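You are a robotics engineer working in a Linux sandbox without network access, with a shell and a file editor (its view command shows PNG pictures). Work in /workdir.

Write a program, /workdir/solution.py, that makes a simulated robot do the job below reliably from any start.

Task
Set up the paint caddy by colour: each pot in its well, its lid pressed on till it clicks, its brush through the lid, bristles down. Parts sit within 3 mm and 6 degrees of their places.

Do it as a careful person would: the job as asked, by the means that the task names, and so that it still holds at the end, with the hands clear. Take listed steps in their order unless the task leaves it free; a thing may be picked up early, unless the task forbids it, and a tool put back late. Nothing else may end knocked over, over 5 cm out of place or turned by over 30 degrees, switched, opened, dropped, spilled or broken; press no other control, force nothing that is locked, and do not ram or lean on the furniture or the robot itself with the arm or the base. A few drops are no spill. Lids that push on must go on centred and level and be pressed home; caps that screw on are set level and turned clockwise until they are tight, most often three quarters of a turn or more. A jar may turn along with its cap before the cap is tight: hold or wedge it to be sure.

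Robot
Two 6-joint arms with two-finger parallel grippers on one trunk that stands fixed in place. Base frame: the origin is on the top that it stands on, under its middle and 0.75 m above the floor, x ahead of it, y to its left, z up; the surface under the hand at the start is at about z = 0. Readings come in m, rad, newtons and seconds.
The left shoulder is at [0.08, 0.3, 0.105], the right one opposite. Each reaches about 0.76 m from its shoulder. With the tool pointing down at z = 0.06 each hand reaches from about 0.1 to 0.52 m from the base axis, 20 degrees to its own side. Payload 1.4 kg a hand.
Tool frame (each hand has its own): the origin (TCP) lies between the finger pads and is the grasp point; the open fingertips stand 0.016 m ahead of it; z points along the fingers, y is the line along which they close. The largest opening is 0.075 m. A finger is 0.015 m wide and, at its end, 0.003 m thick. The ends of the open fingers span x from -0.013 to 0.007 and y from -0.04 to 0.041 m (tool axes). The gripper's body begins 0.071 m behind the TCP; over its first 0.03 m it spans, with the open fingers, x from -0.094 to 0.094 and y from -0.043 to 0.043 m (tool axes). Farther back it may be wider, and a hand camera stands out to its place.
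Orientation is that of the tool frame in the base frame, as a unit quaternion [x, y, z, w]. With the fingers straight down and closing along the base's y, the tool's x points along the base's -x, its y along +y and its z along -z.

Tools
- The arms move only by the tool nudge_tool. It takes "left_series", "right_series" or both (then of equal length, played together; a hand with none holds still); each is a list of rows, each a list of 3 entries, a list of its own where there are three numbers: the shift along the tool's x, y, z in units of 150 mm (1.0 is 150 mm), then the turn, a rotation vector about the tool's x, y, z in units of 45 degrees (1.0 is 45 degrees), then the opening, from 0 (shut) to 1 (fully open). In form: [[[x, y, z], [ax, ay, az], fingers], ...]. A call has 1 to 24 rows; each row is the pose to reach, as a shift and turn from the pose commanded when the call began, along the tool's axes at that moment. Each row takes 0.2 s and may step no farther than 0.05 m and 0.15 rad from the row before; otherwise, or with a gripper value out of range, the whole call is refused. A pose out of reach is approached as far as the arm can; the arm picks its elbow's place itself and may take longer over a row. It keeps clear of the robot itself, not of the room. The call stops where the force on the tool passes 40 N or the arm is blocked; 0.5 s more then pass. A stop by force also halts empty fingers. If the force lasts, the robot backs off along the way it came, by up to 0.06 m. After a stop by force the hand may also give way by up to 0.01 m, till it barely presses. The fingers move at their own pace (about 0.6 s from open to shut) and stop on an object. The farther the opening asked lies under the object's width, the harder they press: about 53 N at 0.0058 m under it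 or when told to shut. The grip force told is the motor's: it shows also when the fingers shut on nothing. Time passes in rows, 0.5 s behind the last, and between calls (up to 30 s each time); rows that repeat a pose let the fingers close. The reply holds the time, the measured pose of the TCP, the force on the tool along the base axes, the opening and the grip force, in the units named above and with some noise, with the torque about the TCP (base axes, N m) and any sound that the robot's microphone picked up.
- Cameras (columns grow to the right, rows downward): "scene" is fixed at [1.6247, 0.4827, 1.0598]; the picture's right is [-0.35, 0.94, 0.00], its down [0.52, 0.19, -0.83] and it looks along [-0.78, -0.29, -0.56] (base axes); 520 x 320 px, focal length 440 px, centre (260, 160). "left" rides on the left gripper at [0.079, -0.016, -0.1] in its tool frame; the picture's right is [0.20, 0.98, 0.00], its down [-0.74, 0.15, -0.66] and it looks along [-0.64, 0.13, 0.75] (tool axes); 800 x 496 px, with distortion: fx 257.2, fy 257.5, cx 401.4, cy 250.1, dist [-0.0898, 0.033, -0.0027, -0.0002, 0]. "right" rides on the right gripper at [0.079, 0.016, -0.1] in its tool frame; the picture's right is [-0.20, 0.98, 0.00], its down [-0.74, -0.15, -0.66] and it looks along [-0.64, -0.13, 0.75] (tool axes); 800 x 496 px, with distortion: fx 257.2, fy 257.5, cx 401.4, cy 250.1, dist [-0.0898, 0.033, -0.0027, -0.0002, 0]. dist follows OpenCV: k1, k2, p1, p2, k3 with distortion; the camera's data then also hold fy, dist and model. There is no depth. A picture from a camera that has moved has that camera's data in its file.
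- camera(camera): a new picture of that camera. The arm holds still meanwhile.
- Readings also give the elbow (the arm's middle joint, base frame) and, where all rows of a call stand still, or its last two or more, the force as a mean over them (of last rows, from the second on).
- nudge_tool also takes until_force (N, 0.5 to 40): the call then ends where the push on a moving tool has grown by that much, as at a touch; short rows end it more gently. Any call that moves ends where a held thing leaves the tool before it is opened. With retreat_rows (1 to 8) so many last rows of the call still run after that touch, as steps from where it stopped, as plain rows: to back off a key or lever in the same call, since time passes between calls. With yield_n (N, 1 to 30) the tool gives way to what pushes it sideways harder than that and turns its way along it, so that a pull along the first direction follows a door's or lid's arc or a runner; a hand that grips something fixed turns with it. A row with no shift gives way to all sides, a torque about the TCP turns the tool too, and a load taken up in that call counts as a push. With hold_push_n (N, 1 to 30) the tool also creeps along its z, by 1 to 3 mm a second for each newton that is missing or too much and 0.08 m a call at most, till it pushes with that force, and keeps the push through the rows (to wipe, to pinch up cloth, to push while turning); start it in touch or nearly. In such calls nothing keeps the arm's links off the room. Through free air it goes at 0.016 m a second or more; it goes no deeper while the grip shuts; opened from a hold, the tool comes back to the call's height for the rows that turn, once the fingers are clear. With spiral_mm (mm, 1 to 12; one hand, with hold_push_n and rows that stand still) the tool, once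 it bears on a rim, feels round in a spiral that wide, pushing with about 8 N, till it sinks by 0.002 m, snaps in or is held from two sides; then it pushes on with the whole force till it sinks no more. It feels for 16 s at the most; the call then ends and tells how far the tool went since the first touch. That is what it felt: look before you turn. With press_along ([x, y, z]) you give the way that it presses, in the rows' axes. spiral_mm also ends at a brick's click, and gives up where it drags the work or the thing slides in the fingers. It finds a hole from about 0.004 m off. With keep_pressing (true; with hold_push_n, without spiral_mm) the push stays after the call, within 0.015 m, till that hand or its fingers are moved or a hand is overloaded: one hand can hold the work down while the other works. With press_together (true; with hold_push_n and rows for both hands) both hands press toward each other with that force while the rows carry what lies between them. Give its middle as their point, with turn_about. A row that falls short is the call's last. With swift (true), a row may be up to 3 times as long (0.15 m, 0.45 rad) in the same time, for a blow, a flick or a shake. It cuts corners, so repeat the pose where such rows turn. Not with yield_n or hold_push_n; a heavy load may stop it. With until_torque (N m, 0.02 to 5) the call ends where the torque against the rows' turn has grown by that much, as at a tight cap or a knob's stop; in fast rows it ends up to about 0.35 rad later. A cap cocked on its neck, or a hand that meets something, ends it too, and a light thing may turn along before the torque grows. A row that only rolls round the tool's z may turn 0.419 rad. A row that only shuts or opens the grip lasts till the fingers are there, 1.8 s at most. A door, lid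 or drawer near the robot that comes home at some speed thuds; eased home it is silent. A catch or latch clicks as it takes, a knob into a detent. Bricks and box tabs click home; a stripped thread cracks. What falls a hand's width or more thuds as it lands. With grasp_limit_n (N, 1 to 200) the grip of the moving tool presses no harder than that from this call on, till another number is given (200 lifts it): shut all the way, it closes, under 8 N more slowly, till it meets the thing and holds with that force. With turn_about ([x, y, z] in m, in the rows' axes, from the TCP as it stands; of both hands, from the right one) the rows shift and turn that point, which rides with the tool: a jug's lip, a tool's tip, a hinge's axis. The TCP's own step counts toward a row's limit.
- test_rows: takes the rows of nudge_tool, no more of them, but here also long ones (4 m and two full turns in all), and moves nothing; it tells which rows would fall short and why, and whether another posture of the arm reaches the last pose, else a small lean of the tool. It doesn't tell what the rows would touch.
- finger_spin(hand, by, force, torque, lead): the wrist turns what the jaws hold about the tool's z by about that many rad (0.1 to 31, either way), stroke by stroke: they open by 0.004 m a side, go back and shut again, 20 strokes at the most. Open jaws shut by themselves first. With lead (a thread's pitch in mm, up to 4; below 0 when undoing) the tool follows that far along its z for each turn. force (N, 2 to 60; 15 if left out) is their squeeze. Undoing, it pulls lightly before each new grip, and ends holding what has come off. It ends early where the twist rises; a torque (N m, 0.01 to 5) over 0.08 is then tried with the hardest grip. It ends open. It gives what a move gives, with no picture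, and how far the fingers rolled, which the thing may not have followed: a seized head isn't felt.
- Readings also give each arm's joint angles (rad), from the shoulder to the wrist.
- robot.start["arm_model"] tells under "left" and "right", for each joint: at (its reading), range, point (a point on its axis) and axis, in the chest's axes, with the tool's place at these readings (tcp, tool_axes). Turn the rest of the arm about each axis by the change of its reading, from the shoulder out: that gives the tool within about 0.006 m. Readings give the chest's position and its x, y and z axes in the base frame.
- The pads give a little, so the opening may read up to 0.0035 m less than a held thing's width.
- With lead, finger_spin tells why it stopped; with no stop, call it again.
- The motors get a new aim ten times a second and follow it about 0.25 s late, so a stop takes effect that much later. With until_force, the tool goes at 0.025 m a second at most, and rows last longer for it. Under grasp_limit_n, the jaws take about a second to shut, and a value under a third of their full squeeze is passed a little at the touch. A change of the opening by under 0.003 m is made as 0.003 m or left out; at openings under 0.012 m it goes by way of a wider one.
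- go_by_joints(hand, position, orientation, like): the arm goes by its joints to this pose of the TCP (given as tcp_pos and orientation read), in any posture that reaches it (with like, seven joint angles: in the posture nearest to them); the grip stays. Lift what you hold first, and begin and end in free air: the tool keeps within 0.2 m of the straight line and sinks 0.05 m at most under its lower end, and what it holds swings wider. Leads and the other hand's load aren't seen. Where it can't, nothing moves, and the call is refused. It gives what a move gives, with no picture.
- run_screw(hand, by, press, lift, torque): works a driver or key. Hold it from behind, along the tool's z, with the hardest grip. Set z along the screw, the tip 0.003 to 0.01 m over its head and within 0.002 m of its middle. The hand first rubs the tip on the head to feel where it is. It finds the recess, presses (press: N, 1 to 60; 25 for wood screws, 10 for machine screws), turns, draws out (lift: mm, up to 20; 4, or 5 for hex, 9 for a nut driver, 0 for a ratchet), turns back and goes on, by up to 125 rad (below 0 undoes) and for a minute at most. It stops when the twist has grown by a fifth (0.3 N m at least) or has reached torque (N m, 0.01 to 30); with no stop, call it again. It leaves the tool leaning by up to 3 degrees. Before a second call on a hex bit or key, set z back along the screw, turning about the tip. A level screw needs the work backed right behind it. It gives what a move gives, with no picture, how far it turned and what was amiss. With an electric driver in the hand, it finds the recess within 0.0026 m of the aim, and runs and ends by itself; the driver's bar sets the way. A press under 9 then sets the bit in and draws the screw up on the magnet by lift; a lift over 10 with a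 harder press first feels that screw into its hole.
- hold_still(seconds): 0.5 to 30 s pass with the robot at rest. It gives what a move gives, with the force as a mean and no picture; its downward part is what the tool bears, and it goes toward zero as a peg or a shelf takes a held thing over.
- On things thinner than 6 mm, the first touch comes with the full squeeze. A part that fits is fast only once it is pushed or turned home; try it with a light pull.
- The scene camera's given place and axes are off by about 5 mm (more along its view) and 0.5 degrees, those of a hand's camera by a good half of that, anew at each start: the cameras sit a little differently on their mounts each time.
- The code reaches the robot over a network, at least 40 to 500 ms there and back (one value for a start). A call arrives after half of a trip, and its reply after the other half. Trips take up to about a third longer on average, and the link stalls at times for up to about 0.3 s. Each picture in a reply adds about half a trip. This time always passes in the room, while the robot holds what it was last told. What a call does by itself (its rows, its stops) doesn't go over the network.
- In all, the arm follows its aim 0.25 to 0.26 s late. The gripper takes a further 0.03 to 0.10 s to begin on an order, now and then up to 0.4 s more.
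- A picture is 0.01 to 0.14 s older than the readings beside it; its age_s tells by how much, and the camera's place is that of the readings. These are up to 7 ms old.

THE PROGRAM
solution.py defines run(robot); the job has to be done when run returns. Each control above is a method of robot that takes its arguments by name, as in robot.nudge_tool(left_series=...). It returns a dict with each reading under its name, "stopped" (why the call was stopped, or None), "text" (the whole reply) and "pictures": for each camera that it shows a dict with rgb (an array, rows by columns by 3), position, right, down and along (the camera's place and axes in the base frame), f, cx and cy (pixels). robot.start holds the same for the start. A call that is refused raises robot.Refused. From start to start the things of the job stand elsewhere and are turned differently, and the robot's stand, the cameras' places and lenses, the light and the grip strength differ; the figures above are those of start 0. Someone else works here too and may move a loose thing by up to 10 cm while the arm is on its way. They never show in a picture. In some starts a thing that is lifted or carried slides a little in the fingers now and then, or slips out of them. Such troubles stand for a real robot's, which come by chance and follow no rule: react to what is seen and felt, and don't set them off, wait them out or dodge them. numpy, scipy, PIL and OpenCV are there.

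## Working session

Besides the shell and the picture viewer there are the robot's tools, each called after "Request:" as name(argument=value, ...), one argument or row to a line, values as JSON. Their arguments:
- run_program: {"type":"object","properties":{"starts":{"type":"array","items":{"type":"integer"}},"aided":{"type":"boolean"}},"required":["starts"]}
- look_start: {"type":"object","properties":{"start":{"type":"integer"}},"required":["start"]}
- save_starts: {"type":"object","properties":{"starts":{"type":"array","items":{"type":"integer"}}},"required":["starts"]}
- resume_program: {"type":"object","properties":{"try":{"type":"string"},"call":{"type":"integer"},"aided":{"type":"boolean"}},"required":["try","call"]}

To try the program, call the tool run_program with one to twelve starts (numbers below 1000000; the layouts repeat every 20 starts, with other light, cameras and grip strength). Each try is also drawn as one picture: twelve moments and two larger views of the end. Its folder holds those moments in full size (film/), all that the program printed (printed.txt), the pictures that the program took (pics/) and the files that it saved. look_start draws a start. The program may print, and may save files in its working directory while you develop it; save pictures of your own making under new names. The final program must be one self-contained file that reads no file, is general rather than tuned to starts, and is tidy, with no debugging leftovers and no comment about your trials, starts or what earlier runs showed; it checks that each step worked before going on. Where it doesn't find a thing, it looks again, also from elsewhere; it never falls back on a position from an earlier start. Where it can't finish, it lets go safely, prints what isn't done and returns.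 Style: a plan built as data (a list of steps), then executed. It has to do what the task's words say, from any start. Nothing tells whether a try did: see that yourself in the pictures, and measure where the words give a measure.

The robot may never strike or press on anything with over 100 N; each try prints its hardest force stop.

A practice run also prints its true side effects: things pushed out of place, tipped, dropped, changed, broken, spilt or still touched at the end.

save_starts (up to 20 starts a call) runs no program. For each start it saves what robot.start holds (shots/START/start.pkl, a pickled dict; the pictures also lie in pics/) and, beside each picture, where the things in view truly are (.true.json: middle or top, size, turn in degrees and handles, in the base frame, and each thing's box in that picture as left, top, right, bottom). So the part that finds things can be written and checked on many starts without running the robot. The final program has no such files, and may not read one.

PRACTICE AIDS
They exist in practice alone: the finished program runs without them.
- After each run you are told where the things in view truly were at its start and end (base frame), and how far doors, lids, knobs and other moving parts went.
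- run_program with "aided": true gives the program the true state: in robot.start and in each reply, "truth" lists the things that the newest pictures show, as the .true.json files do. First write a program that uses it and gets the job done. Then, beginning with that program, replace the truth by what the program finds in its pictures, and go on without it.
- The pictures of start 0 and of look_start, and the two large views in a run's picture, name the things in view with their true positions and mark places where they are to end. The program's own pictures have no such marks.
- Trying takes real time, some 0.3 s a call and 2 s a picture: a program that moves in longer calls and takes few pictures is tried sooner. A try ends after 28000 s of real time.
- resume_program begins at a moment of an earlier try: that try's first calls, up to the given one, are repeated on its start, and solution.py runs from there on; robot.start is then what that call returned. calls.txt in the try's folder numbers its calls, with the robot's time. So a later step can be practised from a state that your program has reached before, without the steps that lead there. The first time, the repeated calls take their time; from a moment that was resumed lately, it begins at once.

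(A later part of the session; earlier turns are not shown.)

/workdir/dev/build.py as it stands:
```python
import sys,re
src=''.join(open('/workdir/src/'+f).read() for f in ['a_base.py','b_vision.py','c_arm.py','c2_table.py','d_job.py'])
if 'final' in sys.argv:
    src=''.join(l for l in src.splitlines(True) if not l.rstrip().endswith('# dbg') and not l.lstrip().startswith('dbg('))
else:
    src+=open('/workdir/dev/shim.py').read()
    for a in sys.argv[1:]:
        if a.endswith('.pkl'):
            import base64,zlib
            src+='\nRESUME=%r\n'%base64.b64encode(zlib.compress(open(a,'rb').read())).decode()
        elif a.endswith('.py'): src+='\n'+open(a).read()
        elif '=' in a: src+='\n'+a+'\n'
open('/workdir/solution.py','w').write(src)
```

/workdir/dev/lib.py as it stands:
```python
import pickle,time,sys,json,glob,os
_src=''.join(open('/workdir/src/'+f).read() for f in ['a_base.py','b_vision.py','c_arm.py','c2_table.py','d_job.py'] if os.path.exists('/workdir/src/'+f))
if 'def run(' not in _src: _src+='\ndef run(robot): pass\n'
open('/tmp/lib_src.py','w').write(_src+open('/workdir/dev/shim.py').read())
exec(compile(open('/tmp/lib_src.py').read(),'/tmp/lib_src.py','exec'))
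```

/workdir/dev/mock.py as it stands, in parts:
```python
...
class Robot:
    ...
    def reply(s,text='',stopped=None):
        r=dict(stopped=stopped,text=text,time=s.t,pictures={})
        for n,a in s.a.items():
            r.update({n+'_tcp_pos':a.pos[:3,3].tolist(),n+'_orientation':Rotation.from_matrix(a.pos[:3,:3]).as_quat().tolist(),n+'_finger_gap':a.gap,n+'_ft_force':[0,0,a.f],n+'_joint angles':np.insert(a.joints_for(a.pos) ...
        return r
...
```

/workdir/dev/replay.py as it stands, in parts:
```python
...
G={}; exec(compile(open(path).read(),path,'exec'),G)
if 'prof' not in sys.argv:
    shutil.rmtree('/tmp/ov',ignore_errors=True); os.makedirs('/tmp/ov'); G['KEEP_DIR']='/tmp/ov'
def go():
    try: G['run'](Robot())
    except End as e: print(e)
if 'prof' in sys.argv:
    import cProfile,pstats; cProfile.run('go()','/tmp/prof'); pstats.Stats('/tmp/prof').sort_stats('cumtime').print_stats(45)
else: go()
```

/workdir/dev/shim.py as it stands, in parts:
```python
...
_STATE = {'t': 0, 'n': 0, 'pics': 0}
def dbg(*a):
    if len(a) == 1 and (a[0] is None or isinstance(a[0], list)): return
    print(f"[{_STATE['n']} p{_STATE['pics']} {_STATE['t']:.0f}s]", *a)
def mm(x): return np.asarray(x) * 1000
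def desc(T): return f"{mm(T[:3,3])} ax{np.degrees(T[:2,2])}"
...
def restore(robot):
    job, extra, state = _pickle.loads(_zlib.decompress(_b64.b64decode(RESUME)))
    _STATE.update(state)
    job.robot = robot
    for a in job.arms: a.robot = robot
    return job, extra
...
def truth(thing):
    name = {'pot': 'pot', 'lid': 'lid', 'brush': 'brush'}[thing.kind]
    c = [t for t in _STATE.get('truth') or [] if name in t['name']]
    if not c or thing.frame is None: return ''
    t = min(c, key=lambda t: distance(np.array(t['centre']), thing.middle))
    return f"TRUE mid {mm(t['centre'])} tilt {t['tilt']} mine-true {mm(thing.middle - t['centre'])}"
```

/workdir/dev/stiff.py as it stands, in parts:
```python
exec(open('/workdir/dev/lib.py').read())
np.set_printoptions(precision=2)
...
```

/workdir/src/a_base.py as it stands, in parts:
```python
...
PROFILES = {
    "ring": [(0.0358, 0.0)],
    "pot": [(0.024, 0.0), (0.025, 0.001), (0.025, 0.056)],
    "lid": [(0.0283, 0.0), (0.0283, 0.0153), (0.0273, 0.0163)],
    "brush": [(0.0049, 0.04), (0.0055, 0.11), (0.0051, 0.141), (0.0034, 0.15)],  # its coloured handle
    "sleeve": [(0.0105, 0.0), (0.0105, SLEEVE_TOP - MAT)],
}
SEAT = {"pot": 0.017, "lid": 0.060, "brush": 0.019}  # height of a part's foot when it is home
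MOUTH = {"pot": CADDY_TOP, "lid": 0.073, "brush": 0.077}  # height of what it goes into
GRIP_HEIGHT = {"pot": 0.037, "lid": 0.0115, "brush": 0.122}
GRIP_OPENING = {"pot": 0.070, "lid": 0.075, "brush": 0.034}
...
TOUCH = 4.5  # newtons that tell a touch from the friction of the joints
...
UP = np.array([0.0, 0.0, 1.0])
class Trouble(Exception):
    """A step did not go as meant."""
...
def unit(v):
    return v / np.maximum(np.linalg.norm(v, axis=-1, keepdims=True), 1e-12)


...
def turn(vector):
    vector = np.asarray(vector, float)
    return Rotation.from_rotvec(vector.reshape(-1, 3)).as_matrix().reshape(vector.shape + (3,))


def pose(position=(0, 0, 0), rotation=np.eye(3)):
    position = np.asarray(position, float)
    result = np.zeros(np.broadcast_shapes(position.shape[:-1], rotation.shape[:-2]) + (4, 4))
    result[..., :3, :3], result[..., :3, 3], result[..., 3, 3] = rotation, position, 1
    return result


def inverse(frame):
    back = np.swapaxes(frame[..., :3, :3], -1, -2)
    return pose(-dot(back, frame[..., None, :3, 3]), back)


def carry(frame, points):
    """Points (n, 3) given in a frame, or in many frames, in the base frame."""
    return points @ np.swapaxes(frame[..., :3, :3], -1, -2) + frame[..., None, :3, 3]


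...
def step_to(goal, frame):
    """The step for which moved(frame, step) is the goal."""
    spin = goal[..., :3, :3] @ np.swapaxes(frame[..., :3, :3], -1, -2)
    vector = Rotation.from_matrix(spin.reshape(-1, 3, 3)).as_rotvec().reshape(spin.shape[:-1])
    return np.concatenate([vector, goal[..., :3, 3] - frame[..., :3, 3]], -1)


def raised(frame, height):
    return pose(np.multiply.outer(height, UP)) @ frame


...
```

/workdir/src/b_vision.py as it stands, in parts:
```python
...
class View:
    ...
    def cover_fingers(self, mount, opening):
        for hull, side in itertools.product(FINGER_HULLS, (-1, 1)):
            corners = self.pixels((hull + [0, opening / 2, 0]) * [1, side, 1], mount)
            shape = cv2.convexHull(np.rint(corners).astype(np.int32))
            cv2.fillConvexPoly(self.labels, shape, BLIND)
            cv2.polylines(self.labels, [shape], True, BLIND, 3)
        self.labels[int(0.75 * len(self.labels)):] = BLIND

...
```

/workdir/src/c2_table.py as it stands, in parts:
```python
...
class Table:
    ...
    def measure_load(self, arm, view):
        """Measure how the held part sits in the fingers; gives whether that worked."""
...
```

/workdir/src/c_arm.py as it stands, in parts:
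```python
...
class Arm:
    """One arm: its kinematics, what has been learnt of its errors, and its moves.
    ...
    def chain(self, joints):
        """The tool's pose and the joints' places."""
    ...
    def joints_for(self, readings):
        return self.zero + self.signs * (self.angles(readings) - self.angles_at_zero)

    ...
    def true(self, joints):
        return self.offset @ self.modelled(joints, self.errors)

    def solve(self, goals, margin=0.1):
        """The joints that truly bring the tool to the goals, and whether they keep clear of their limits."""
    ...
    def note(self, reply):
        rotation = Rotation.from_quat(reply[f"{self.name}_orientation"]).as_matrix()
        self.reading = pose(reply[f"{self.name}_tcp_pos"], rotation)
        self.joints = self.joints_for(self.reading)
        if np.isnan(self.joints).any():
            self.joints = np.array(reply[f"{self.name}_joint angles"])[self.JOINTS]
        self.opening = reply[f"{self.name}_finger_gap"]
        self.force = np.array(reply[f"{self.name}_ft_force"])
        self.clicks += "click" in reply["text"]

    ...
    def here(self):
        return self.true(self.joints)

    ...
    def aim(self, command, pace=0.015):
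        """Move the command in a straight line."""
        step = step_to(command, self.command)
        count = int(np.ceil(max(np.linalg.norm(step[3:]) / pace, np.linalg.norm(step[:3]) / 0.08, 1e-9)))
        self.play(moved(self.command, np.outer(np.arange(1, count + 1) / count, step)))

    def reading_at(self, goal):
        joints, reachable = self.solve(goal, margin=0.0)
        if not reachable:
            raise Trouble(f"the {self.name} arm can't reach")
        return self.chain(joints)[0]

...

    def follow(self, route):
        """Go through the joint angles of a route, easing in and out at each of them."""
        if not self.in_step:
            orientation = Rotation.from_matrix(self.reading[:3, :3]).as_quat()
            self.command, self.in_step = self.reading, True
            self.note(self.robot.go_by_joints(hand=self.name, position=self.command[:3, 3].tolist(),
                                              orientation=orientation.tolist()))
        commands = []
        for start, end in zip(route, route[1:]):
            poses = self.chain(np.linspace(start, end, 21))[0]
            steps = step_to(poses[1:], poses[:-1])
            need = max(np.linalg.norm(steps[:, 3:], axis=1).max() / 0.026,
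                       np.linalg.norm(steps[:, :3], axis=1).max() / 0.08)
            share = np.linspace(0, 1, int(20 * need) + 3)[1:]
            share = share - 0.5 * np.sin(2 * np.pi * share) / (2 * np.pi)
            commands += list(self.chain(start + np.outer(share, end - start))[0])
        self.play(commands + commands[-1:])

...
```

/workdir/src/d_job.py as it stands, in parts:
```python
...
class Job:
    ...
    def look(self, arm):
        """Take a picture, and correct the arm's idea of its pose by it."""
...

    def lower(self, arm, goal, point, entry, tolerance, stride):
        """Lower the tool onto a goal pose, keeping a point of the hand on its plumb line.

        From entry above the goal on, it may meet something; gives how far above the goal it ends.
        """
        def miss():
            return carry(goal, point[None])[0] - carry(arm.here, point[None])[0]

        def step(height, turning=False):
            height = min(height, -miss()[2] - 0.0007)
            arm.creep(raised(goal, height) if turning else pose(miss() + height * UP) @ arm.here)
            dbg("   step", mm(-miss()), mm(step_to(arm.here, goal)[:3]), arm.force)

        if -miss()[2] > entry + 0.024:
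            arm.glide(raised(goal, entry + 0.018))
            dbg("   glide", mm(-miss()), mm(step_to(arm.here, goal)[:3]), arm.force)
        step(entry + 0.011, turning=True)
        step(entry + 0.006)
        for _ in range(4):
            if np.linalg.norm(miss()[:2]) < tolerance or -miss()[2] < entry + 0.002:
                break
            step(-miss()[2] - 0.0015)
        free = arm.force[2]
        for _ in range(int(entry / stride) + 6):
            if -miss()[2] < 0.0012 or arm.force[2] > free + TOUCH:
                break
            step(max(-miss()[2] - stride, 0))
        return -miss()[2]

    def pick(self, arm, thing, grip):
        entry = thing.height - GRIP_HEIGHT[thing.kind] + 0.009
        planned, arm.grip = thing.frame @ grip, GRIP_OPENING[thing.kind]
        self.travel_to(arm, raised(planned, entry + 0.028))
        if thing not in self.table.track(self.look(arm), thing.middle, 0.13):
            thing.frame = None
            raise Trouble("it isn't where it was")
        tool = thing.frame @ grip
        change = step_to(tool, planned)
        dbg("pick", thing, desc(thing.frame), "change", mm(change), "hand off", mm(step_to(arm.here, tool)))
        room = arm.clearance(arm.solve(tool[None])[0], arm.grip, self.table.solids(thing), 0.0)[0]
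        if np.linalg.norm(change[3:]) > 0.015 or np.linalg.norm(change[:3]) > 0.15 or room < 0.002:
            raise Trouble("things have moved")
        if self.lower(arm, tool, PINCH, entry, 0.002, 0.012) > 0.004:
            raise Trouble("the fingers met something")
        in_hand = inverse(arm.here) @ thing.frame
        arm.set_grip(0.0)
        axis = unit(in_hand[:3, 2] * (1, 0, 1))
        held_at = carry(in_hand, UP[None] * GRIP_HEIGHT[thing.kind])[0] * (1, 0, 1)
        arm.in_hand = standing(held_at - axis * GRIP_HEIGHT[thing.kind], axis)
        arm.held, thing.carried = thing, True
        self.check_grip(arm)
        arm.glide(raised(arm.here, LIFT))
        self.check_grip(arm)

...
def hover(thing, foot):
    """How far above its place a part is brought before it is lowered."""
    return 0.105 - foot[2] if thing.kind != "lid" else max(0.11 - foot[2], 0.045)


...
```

View /workdir/runs/007_start7/film.png

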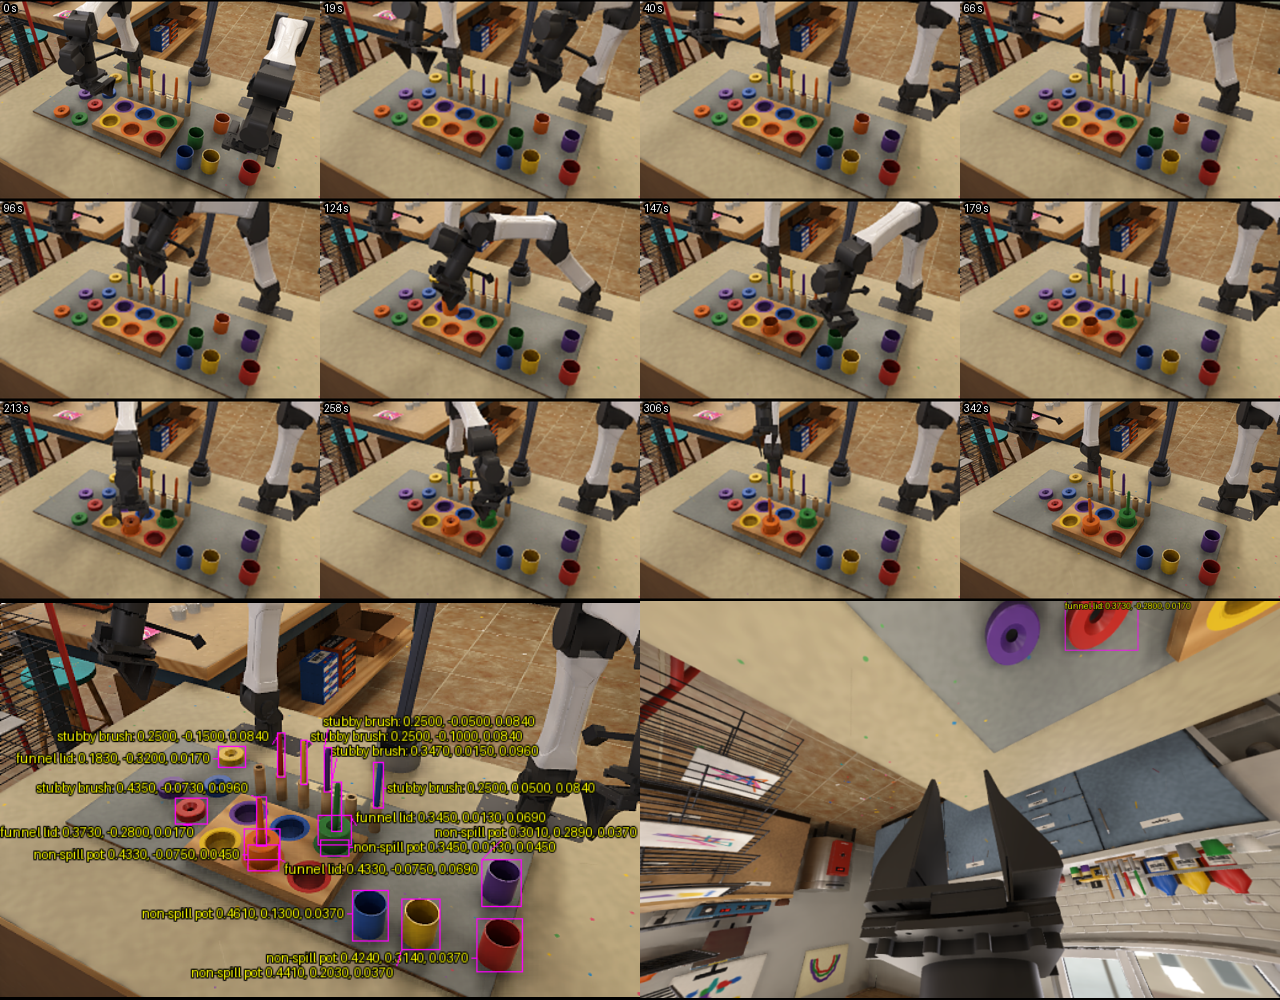

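```bash
cd /workdir; cp runs/007_start7/solution.py /tmp/s7.py; python3 dev/replay.py 7 own > /tmp/r7.txt 2>&1; tail -2 /tmp/r7.txt; python3 - <<'E'
import cv2,numpy as np
ims=[cv2.imread(f'/tmp/ov/p{n:03d}.png') for n in (26,27,28,30,31,21)]
ims=[i[:700,500:1100] for i in ims]
cv2.imwrite('/workdir/v.png',np.vstack([np.hstack(ims[:3]),np.hstack(ims[3:])]))
E
```

```text
[200 p31 335s] go right 2 [[343.0, 19.0, 222.0], [305.0, -414.0, 209.0]]
real 42 cpu 44
```

View /workdir/v.png

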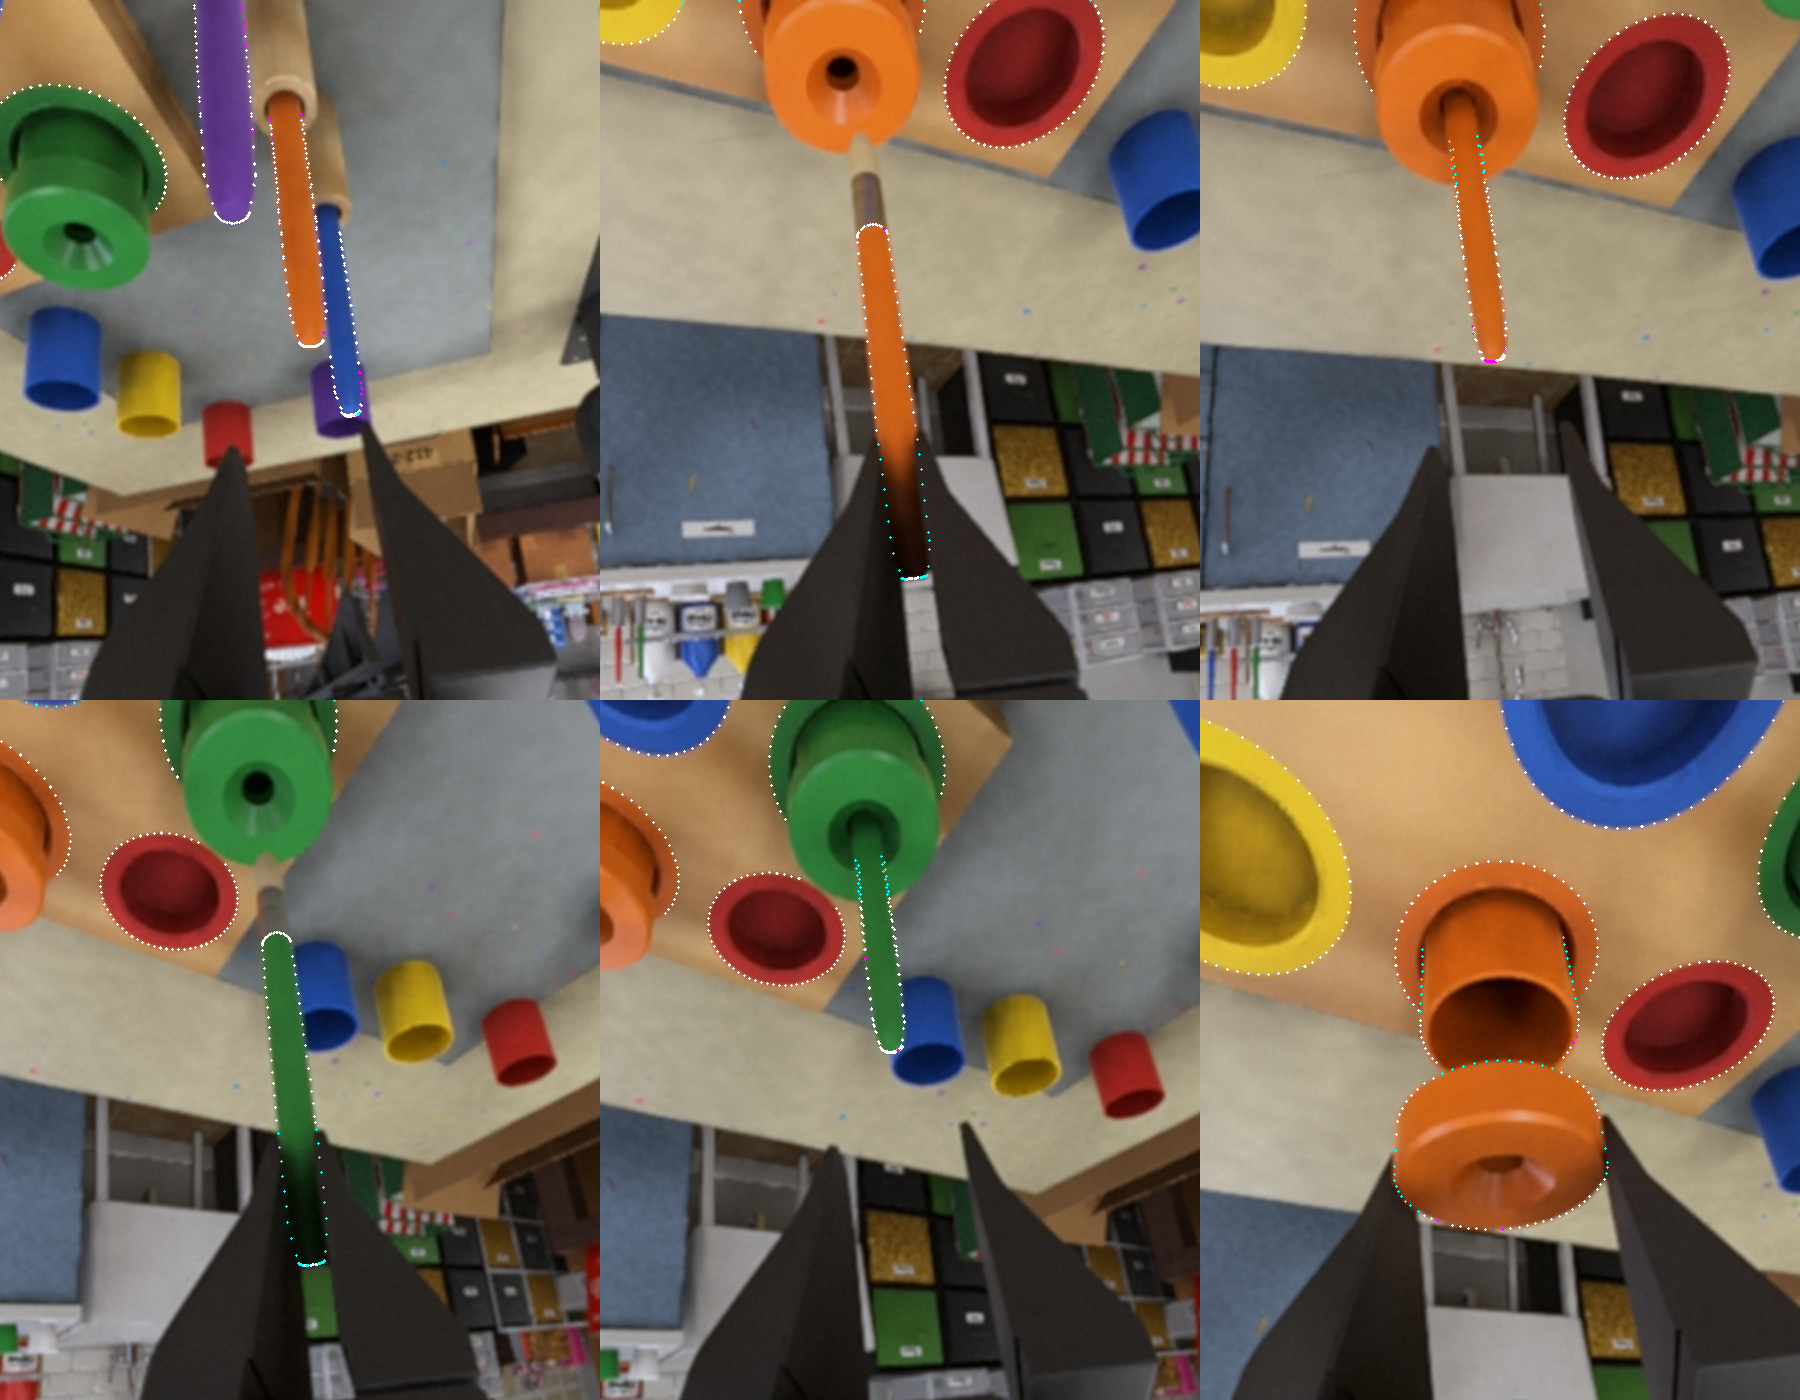

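```bash
cd /workdir; python3 - <<'E'
p='dev/replay.py'; s=open(p).read()
s=s.replace("def go():","""if 'prof' not in sys.argv:
    _pic=G['Job'].picture
    def picture(self,arm):
        v=_pic(self,arm); im,lb=v.image,v.labels; v.image=np.float16(im)
        pickle.dump((self,arm,v,G['_STATE'].get('truth')),open(f'/tmp/ov/s{v.number:03d}.pkl','wb')); v.image=im; return v
    G['Job'].picture=picture
def go():""")
open(p,'w').write(s)
open('dev/lib.py','a').write('''
def state(n,d='/tmp/ov'):
    job,arm,v,tr=pickle.load(open(f'{d}/s{n:03d}.pkl','rb')); v.image=np.float32(v.image); _STATE['truth']=tr; return job,arm,v
''')
E
python3 dev/replay.py 7 own > /tmp/r7.txt 2>&1; cat > /tmp/t.py <<'E'
exec(open('/workdir/dev/lib.py').read())
for h in (.034,.037,.04,.043,.046):
  PROFILES['brush'][0]=(.0049,h)
  for n in (27,30):
    job,arm,v=state(n); v.cover_fingers(arm.mount,arm.opening+.002)
    job.table.measure_load(arm,v)
    print('   ',h,n,desc(arm.here@arm.in_hand),truth(arm.held))
E
python3 /tmp/t.py
```

```text
[0 p0 0s] load orange brush <73 s0.94 c0.65> swell 0.46 slip [ 10.  -64.5  -5.9  -1.7  -1.    1.6]
    0.034 27 [442.4 -61.6 107.5] ax[-3.7 -1.5] TRUE mid [429. -72. 184.] tilt 1 mine-true [ 8.6  8.4 -1.6]
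[0 p0 0s] load green brush <76 s0.96 c0.66> swell 0.08 slip [  9.9 -77.8  -5.2  -2.4  -0.8   2.2]
    0.034 30 [356.8  29.3 106.7] ax[-3.6 -3. ] TRUE mid [348.  16. 182.] tilt 0 mine-true [ 4.   9.4 -0.6]
[0 p0 0s] load orange brush <73 s0.95 c0.65> swell 0.36 slip [  8.1 -40.   -4.9  -1.   -0.7   0.9]
    0.037 27 [438.8 -63.2 107.4] ax[-2.4 -0.9] TRUE mid [429. -72. 184.] tilt 1 mine-true [ 6.7  7.6 -1.7]
[0 p0 0s] load green brush <74 s0.96 c0.65> swell 0.01 slip [  7.3 -56.1  -4.   -1.9  -0.7   1.8]
    0.037 30 [354.1  27.3 106.6] ax[-2.7 -2.2] TRUE mid [348.  16. 182.] tilt 0 mine-true [ 2.7  8.4 -0.6]
[0 p0 0s] load orange brush <71 s0.95 c0.65> swell 0.28 slip [  3.6 -16.2  -2.1   0.   -0.7  -0.1]
    0.04 27 [434.8 -64.8 107.5] ax[-1.1 -0.5] TRUE mid [429. -72. 184.] tilt 1 mine-true [ 4.4  6.6 -1.5]
[0 p0 0s] load green brush <74 s0.99 c0.65> swell -0.06 slip [  4.1 -33.7  -2.4  -1.2  -0.6   1.2]
    0.04 30 [351.2  25.1 106.6] ax[-1.6 -1.4] TRUE mid [348.  16. 182.] tilt 0 mine-true [ 1.1  7.2 -0.5]
[0 p0 0s] load orange brush <71 s0.95 c0.65> swell 0.18 slip [ 1.   8.4 -0.5  1.1 -0.5 -1.1]
    0.043 27 [430.7 -66.6 107.7] ax[0.2 0.1] TRUE mid [429. -72. 184.] tilt 1 mine-true [ 2.   5.5 -1.3]
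[0 p0 0s] load green brush <76 s1.00 c0.66> swell -0.13 slip [  0.2 -10.5  -0.2  -0.4  -0.5   0.6]
    0.043 30 [348.   22.8 106.6] ax[-0.5 -0.7] TRUE mid [348.  16. 182.] tilt 0 mine-true [-0.6  5.9 -0.4]
[0 p0 0s] load orange brush <70 s0.95 c0.65> swell 0.07 slip [-1.  33.2  0.8  2.5 -0.2 -2.4]
    0.046 27 [426.3 -68.6 108. ] ax[1.5 0.7] TRUE mid [429. -72. 184.] tilt 1 mine-true [-0.8  4.4 -1. ]
[0 p0 0s] load green brush <73 s1.00 c0.64> swell -0.21 slip [-2.6 13.3  1.5  0.6 -0.3 -0.2]
    0.046 30 [344.7  20.2 106.9] ax[0.6 0.2] TRUE mid [348.  16. 182.] tilt 0 mine-true [-2.5  4.4 -0.1]
```

```bash
cd /workdir; sed -i 's/"brush": \[(0.0049, 0.04)/"brush": [(0.0049, 0.0432)/; s/SEAT = {"pot": 0.017, "lid": 0.060, "brush": 0.019}/SEAT = {"pot": 0.017, "lid": 0.0607, "brush": 0.021}/' src/a_base.py; cat > dev/lag.py <<'E'
exec(open('/workdir/dev/lib.py').read())
def moves(run,hand):
    start,log=pickle.load(open(f'/workdir/runs/{run}/log.pkl','rb'))
    class R: pass
    r=R(); r.start=start
    a=Arm(r,hand); rows=[]; ok=False
    for name,kw,rep in log:
        q0,c0=a.joints,a.joints_for(a.command)
        if name=='nudge_tool' and hand+'_series' in kw:
            cs=[a.command@pose(np.array(s[0])*.15,turn(np.array(s[1])*np.pi/4)) for s in kw[hand+'_series']]
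            a.command=cs[-1]; a.note(rep)
            if rep['stopped']: ok=False
            if ok: rows.append(dict(q0=q0,c0=c0,q=a.joints,c=a.joints_for(a.command),cs=a.joints_for(np.array(cs)),n=len(cs),f=a.force,arm=a,t=rep['time']))
        elif name=='go_by_joints' and kw['hand']==hand:
            a.command=pose(kw['position'],Rotation.from_quat(kw['orientation']).as_matrix()); ok=True; a.note(rep)
    return rows
if __name__=='__main__':
    im=np.full((4*300,6*300,3),255,np.uint8)
    for r,(run,hand) in enumerate([('007_start7','right'),('007_start7','left'),('006_start2','right'),('006_start4','right')]):
        for j in range(6):
            o=np.array([j*300+150,r*300+150]); cv2.line(im,tuple(o-(140,0)),tuple(o+(140,0)),(0,0,0)); cv2.line(im,tuple(o-(0,140)),tuple(o+(0,140)),(0,0,0))
            for k in (-30,-20,-10,10,20,30): cv2.line(im,tuple(o+(-140,k*4)),tuple(o+(140,k*4)),(225,225,225))
            for m in moves(run,hand):
                if m['n']<=3 and abs(m['f'][2])<4.5:
                    d=(m['q']-m['q0'])[j]*1000; lag=(m['c']-m['q'])[j]*1000
                    cv2.circle(im,tuple((o+(int(np.clip(d*3,-140,140)),-int(lag*4))).tolist()),2,(255,0,0) if m['n']==1 else (0,0,255),-1)
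    cv2.imwrite('/workdir/v.png',im)
E
python3 dev/lag.py
```

```text
(no output)
```

View /workdir/v.png

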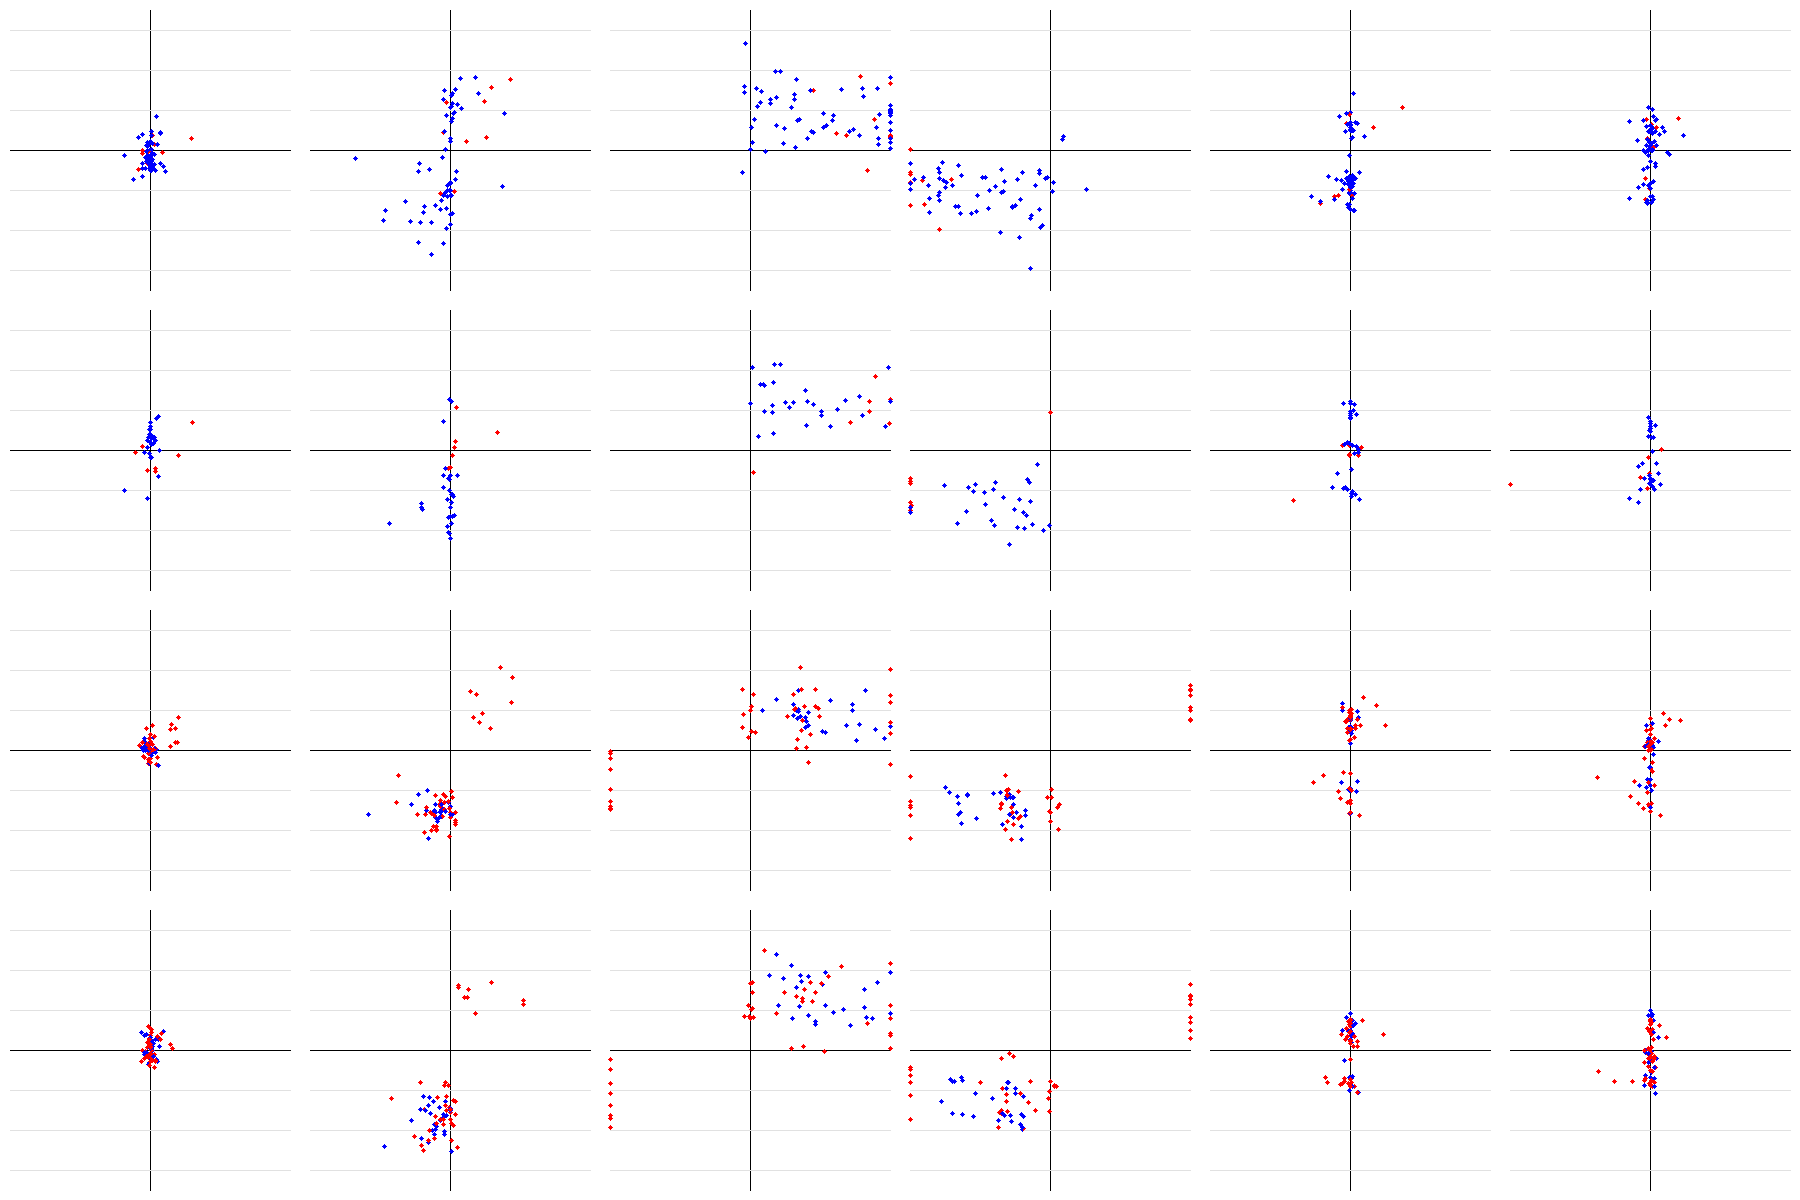

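```bash
cd /workdir; python3 - <<'E'
C='src/c_arm.py'; J='src/d_job.py'
s=open(C).read()
i=s.index('    def reading_at(self'); j=s.index('    def follow(self')
s=s[:i]+'''    def joints_at(self, goal):
        joints, reachable = self.solve(goal, margin=0.0)
        if not reachable:
            raise Trouble(f"the {self.name} arm can't reach")
        return joints

    def glide(self, goal):
        """Move straight to a true pose, give or take the lag of the joints."""
        self.aim(self.chain(self.joints_at(goal))[0])

    def levers(self, point):
        """How a point of the hand moves with each joint."""
        places = carry(self.true(self.joints + 1e-4 * np.eye(7, 6)), point[None])[:, 0]
        return (places[:6] - places[6]) / 1e-4

    def creep(self, goal, point=UP * 0, aside=(0, 0)):
        """Take a short step to a true pose, keeping the lag of the joints so that it cancels.

        On the way a point of the hand is shifted aside, without the shoulder, which sticks the most.
        """
        step = self.joints_at(goal) - self.joints
        step[[0, 2, 3]] += np.linalg.solve(self.levers(point)[[0, 2, 3]].T, (*aside, 0))
        lag = self.joints_for(self.command) - self.joints
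        lag[(lag * step < 0) & (np.abs(step) > (0.001, 0.004, 0.004, 0.004, 0.004, 0.004))] = 0
        self.aim(self.chain(self.joints + lag + step)[0], pace=0.012)

    def press(self, point, force):
        """Push a point of the hand straight down: aim each springy joint as far beyond its place as that takes."""
        self.aim(self.chain(self.joints - force * self.levers(point)[:, 2] / self.STIFFNESS)[0], pace=0.006)

'''+s[j:]
s=s.replace('self.clicks += "click" in reply["text"]','self.clicks += any(sound in str(reply.get("heard")) for sound in ("snap", "click"))')
open(C,'w').write(s)
s=open(J).read()
i=s.index('    def lower(self'); j=s.index('    def pick(self')
s=s[:i]+'''    def lower(self, arm, goal, point, entry, tolerance, stride):
        """Lower the tool onto a goal pose, keeping a point of the hand on its plumb line.

        From entry above the goal on, it may meet something; gives how far above the goal it ends.
        """
        def off():
            return carry(arm.here, point[None])[0] - carry(goal, point[None])[0]

        def sink(height):
            arm.creep(raised(arm.here, height - off()[2]), point, -off()[:2])
            dbg("   sink %.1f" % mm(height), mm(off()), mm(step_to(arm.here, goal)[:3]), arm.force)

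        if off()[2] > entry + 0.032:
            arm.glide(raised(goal, entry + 0.024))
            dbg("   glide", mm(off()), mm(step_to(arm.here, goal)[:3]), arm.force)
        for _ in range(8):
            gap, askew = off()[2] - entry, np.linalg.norm(step_to(goal, arm.here)[:3])
            if gap < 0.002 or (gap < 0.008 and np.linalg.norm(off()[:2]) < tolerance):
                break
            if gap > 0.012 and askew > 0.01:
                arm.creep(raised(goal, entry + gap - 0.006))
                dbg("   turn", mm(off()), mm(step_to(arm.here, goal)[:3]), arm.force)
            else:
                sink(entry + max(0.55 * gap, 0.0015))
        free = arm.force[2]
        for _ in range(int(entry / stride) + 6):
            if off()[2] < 0.0012 or arm.force[2] > free + TOUCH:
                break
            sink(max(off()[2] - stride, 0))
        return off()[2]

'''+s[j:]
s=s.replace('''    return 0.105 - foot[2] if thing.kind != "lid" else max(0.11 - foot[2], 0.045)''','''    return HOVER[thing.kind] - foot[2]''')
open(J,'w').write(s)
s=open('src/a_base.py').read()
s=s.replace('GRIP_HEIGHT =','HOVER = {"pot": 0.105, "lid": 0.118, "brush": 0.118}  # height of its foot on the way there\nGRIP_HEIGHT =',1)
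open('src/a_base.py','w').write(s)
E
cat > dev/x_lid.py <<'E'
def _run(robot):
    job, x = restore(robot); arm, frame = x['arm'], x['frame']; thing = arm.held
    frame[2,3] = SEAT['lid']
    along = unit(-arm.here[:3,0]*(1,1,0)); across = np.cross(UP, along); print('along', along*100)
    top = raised(frame, .055) @ inverse(arm.in_hand)
    point = carry(arm.in_hand, UP[None] * thing.height)[0]
    for a, c in ((1.5,0),(-1.5,0),(2.5,0),(-2.5,0),(0,2),(0,-2),(3.5,0),(-3.5,0),(0,3.5)):
        f = pose((a*along + c*across)/1000) @ frame
        print('--- offset', a, c)
        left = job.lower(arm, f @ inverse(arm.in_hand), arm.in_hand[:3,3], .0123, .0006, .004)
        print('left %.1f' % mm(left))
        arm.glide(top)
        v = job.look(arm); pot = job.table.parts['pot', thing.colour]
        print(truth(pot))
E
python3 dev/build.py runs/007_start7/ck_0100.pkl dev/x_lid.py; python3 -c "import solution"; python3 - <<'E'
import pickle
s,l=pickle.load(open('/workdir/runs/007_start7/log.pkl','rb'))
print({k:v for k,v in l[111][2].items() if not k.startswith(('left','right','chest','text','truth'))})
E
sed -n 99,101p runs/007_start7/calls.txt
```

```text
{'stopped': None, 'time': 211.1, 'heard': 'snap', 'pictures': {}}
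99 195.8 s nudge_tool
100 196.0 s camera
101 197.8 s nudge_tool
```

Request:
resume_program(
  try="007_start7",
  call=100,
  aided=true,
)

```text
start 7: the program ran to its end; ended at 296 s after 98 calls; force stops 0; side effects: caddy lid orange is still touched; picture: runs/008_start7/film.png
truly, at the start (base frame, m): non-spill pot middle [0.424, 0.314, 0.037], turned -75.0 degrees; stubby brush middle [0.25, -0.15, 0.084], turned 0.0 degrees; non-spill pot middle [0.267, 0.183, 0.037], turned 23.0 degrees; stubby brush middle [0.25, 0.0, 0.084], turned 0.0 degrees; non-spill pot middle [0.441, 0.203, 0.037], turned 14.0 degrees; stubby brush middle [0.25, -0.1, 0.084], turned 0.0 degrees; non-spill pot middle [0.373, 0.13, 0.037], turned 0.0 degrees; stubby brush middle [0.25, -0.2, 0.084], turned 0.0 degrees; non-spill pot middle [0.461, 0.13, 0.037], turned 0.0 degrees; stubby brush middle [0.25, 0.05, 0.084], turned 0.0 degrees; non-spill pot middle [0.301, 0.289, 0.037], turned -70.0 degrees; stubby brush middle [0.25, -0.05, 0.084], turned 0.0 degrees; funnel lid middle [0.373, -0.28, 0.017], turned 0.0 degrees; funnel lid middle [0.461, -0.365, 0.017], turned 0.0 degrees; funnel lid middle [0.183, -0.32, 0.017], turned -161.0 degrees; funnel lid middle [0.461, -0.28, 0.017], turned 0.0 degrees
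truly, at the end (base frame, m): non-spill pot middle [0.424, 0.314, 0.037], turned -75.0 degrees; stubby brush middle [0.25, -0.15, 0.084], turned 0.0 degrees; non-spill pot middle [0.434, -0.075, 0.045], turned 0.0 degrees; stubby brush middle [0.25, 0.0, 0.084], turned 0.0 degrees; non-spill pot middle [0.441, 0.203, 0.037], turned 14.0 degrees; stubby brush middle [0.25, -0.1, 0.084], turned 0.0 degrees; non-spill pot middle [0.345, 0.014, 0.045], turned -23.0 degrees; non-spill pot middle [0.461, 0.13, 0.037], turned 0.0 degrees; stubby brush middle [0.25, 0.05, 0.084], turned 0.0 degrees; non-spill pot middle [0.301, 0.289, 0.037], turned -70.0 degrees; stubby brush middle [0.25, -0.05, 0.084], turned 0.0 degrees; funnel lid middle [0.373, -0.28, 0.017], turned 0.0 degrees; funnel lid middle [0.431, -0.073, 0.125], turned 60.0 degrees; funnel lid middle [0.183, -0.32, 0.017], turned -161.0 degrees; funnel lid middle [0.461, -0.28, 0.017], turned 0.0 degrees; funnel lid middle [0.285, -0.28, 0.017], turned 0.0 degrees
] [-7.5  3.5  0.7] [1.9 1.  1. ]
[171 p27 268s]    sink 12.5 [-0.7 -0.3 12.1] [-8.2  5.3  0.8] [4.1 1.9 3.7]
[172 p27 269s]    sink 8.1 [-0.5 -0.3 11.2] [-8.9  7.1  0.9] [2.1 1.7 5.2]
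[173 p27 270s]    sink 7.2 [-0.4 -0.1 11.2] [-2.8 -3.6  1.3] [ 0.4 -0.1  5. ]
[174 p27 271s]    sink 7.2 [-0.1 -0.1 11. ] [-2.8 -3.6  1.3] [ 2.  -0.1  8.2]
left 11.0
[176 p28 273s] load orange lid <42 s1.00 c0.60> swell -0.01 slip [-4.   4.9  1.4 -0.   0.   0.2]
[176 p28 273s] sight right <228 s1.00 c0.59> off [-0.1 -0.6  0.3 -0.1  0.5  0.4]
TRUE mid [433. -75.  45.] tilt 0 mine-true [ 1.8  8.5 -0.5]
--- offset -3.5 0
[177 p28 275s]    glide [-2.  -0.2 28.8] [-13.5  20.7   1.7] [3.4 1.8 1.3]
[178 p28 276s]    turn [ 0.2  0.5 24.4] [ 2.1 -3.6  0.9] [0.9 0.7 0.1]
[179 p28 276s]    sink 19.0 [-0.7  0.6 18.7] [-0.5 -2.1 -0. ] [4.  1.4 1.1]
[180 p28 277s]    sink 15.8 [ 0.9 -0.3 17.2] [ 2.3 -3.2 -1.6] [2.4 0.6 0.7]
[181 p28 278s]    sink 15.0 [ 0.1  0.8 14.7] [ 2.1 -3.6  0.9] [2.2 0.6 1.4]
[182 p28 279s]    sink 13.8 [ 0.1  0.7 14.2] [ 2.1 -3.6  0.9] [1.6 0.3 0.1]
[183 p28 280s]    sink 10.2 [ 1.5  1.2 11.5] [  7.7 -12.   -1.1] [2.7 1.7 1. ]
[184 p28 281s]    sink 7.5 [ 1.2  1.6 11.2] [  6.3 -14.9   1. ] [3.2 2.4 2.5]
[185 p28 282s]    sink 7.2 [0.7 0.1 7.9] [  8.7 -13.7  -3.1] [1.9 1.2 1.1]
[186 p28 283s]    sink 3.9 [-1.8 -0.4  4.7] [ 3.5 -7.3  0.7] [3.2 1.3 0.9]
[187 p28 284s]    sink 0.7 [2.  0.1 0.7] [ 10.8 -19.6  -2.7] [1.  1.7 1.8]
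left 0.7
[189 p29 286s] load orange lid <42 s0.93 c0.64> swell 0.00 slip [ 2.6 -5.3 -0.9  0.  -0.1 -0.2]
[189 p29 286s] sight right <219 s1.00 c0.57> off [ 0.9  1.2  0.9 -0.4  0.2 -0.1]
TRUE mid [433. -75.  45.] tilt 0 mine-true [ 1.8  8.5 -0.5]
--- offset 0 3.5
[190 p29 288s]    glide [ 0.4 -1.1 43.2] [  0.1 -11.6   3.7] [ 0.1 -0.4  1. ]
[191 p29 289s]    turn [-0.5 -0.8 36.9] [-0.9 -1.   0.2] [0.5 0.1 2.6]
[192 p29 290s]    sink 25.8 [ 0.2  0.4 26.3] [ 0.1 -2.7 -1.8] [0.1 0.2 0.3]
[193 p29 291s]    sink 20.0 [-0.4  0.2 18.2] [-1.4  1.3 -2.3] [-0.9  0.1  0.8]
[194 p29 292s]    sink 14.2 [-0.7 -0.4 14.3] [-2.1  3.1 -2.2] [ 0.9 -0.7  0.8]
[195 p29 293s]    sink 10.3 [ 0.8  0.9 12.1] [ 0.8 -4.5 -1.9] [1.8 0.  2.6]
[196 p29 294s]    sink 8.1 [ 1.2  0.7 11.7] [ 3.3 -5.7 -1.6] [ 2.8 -0.6  7. ]
left 11.7
[198 p30 295s] load orange lid <39 s0.89 c0.63> swell 0.00 slip [-2.2  4.8  0.8  0.   0.1  0.1]
[198 p30 295s] sight right <227 s1.00 c0.59> off [-1.7  2.2 -1.7  0.2 -0.6  0. ]
TRUE mid [434. -75.  45.] tilt 0 mine-true [ 0.8  8.5 -0.5]
real 249 cpu 6
```

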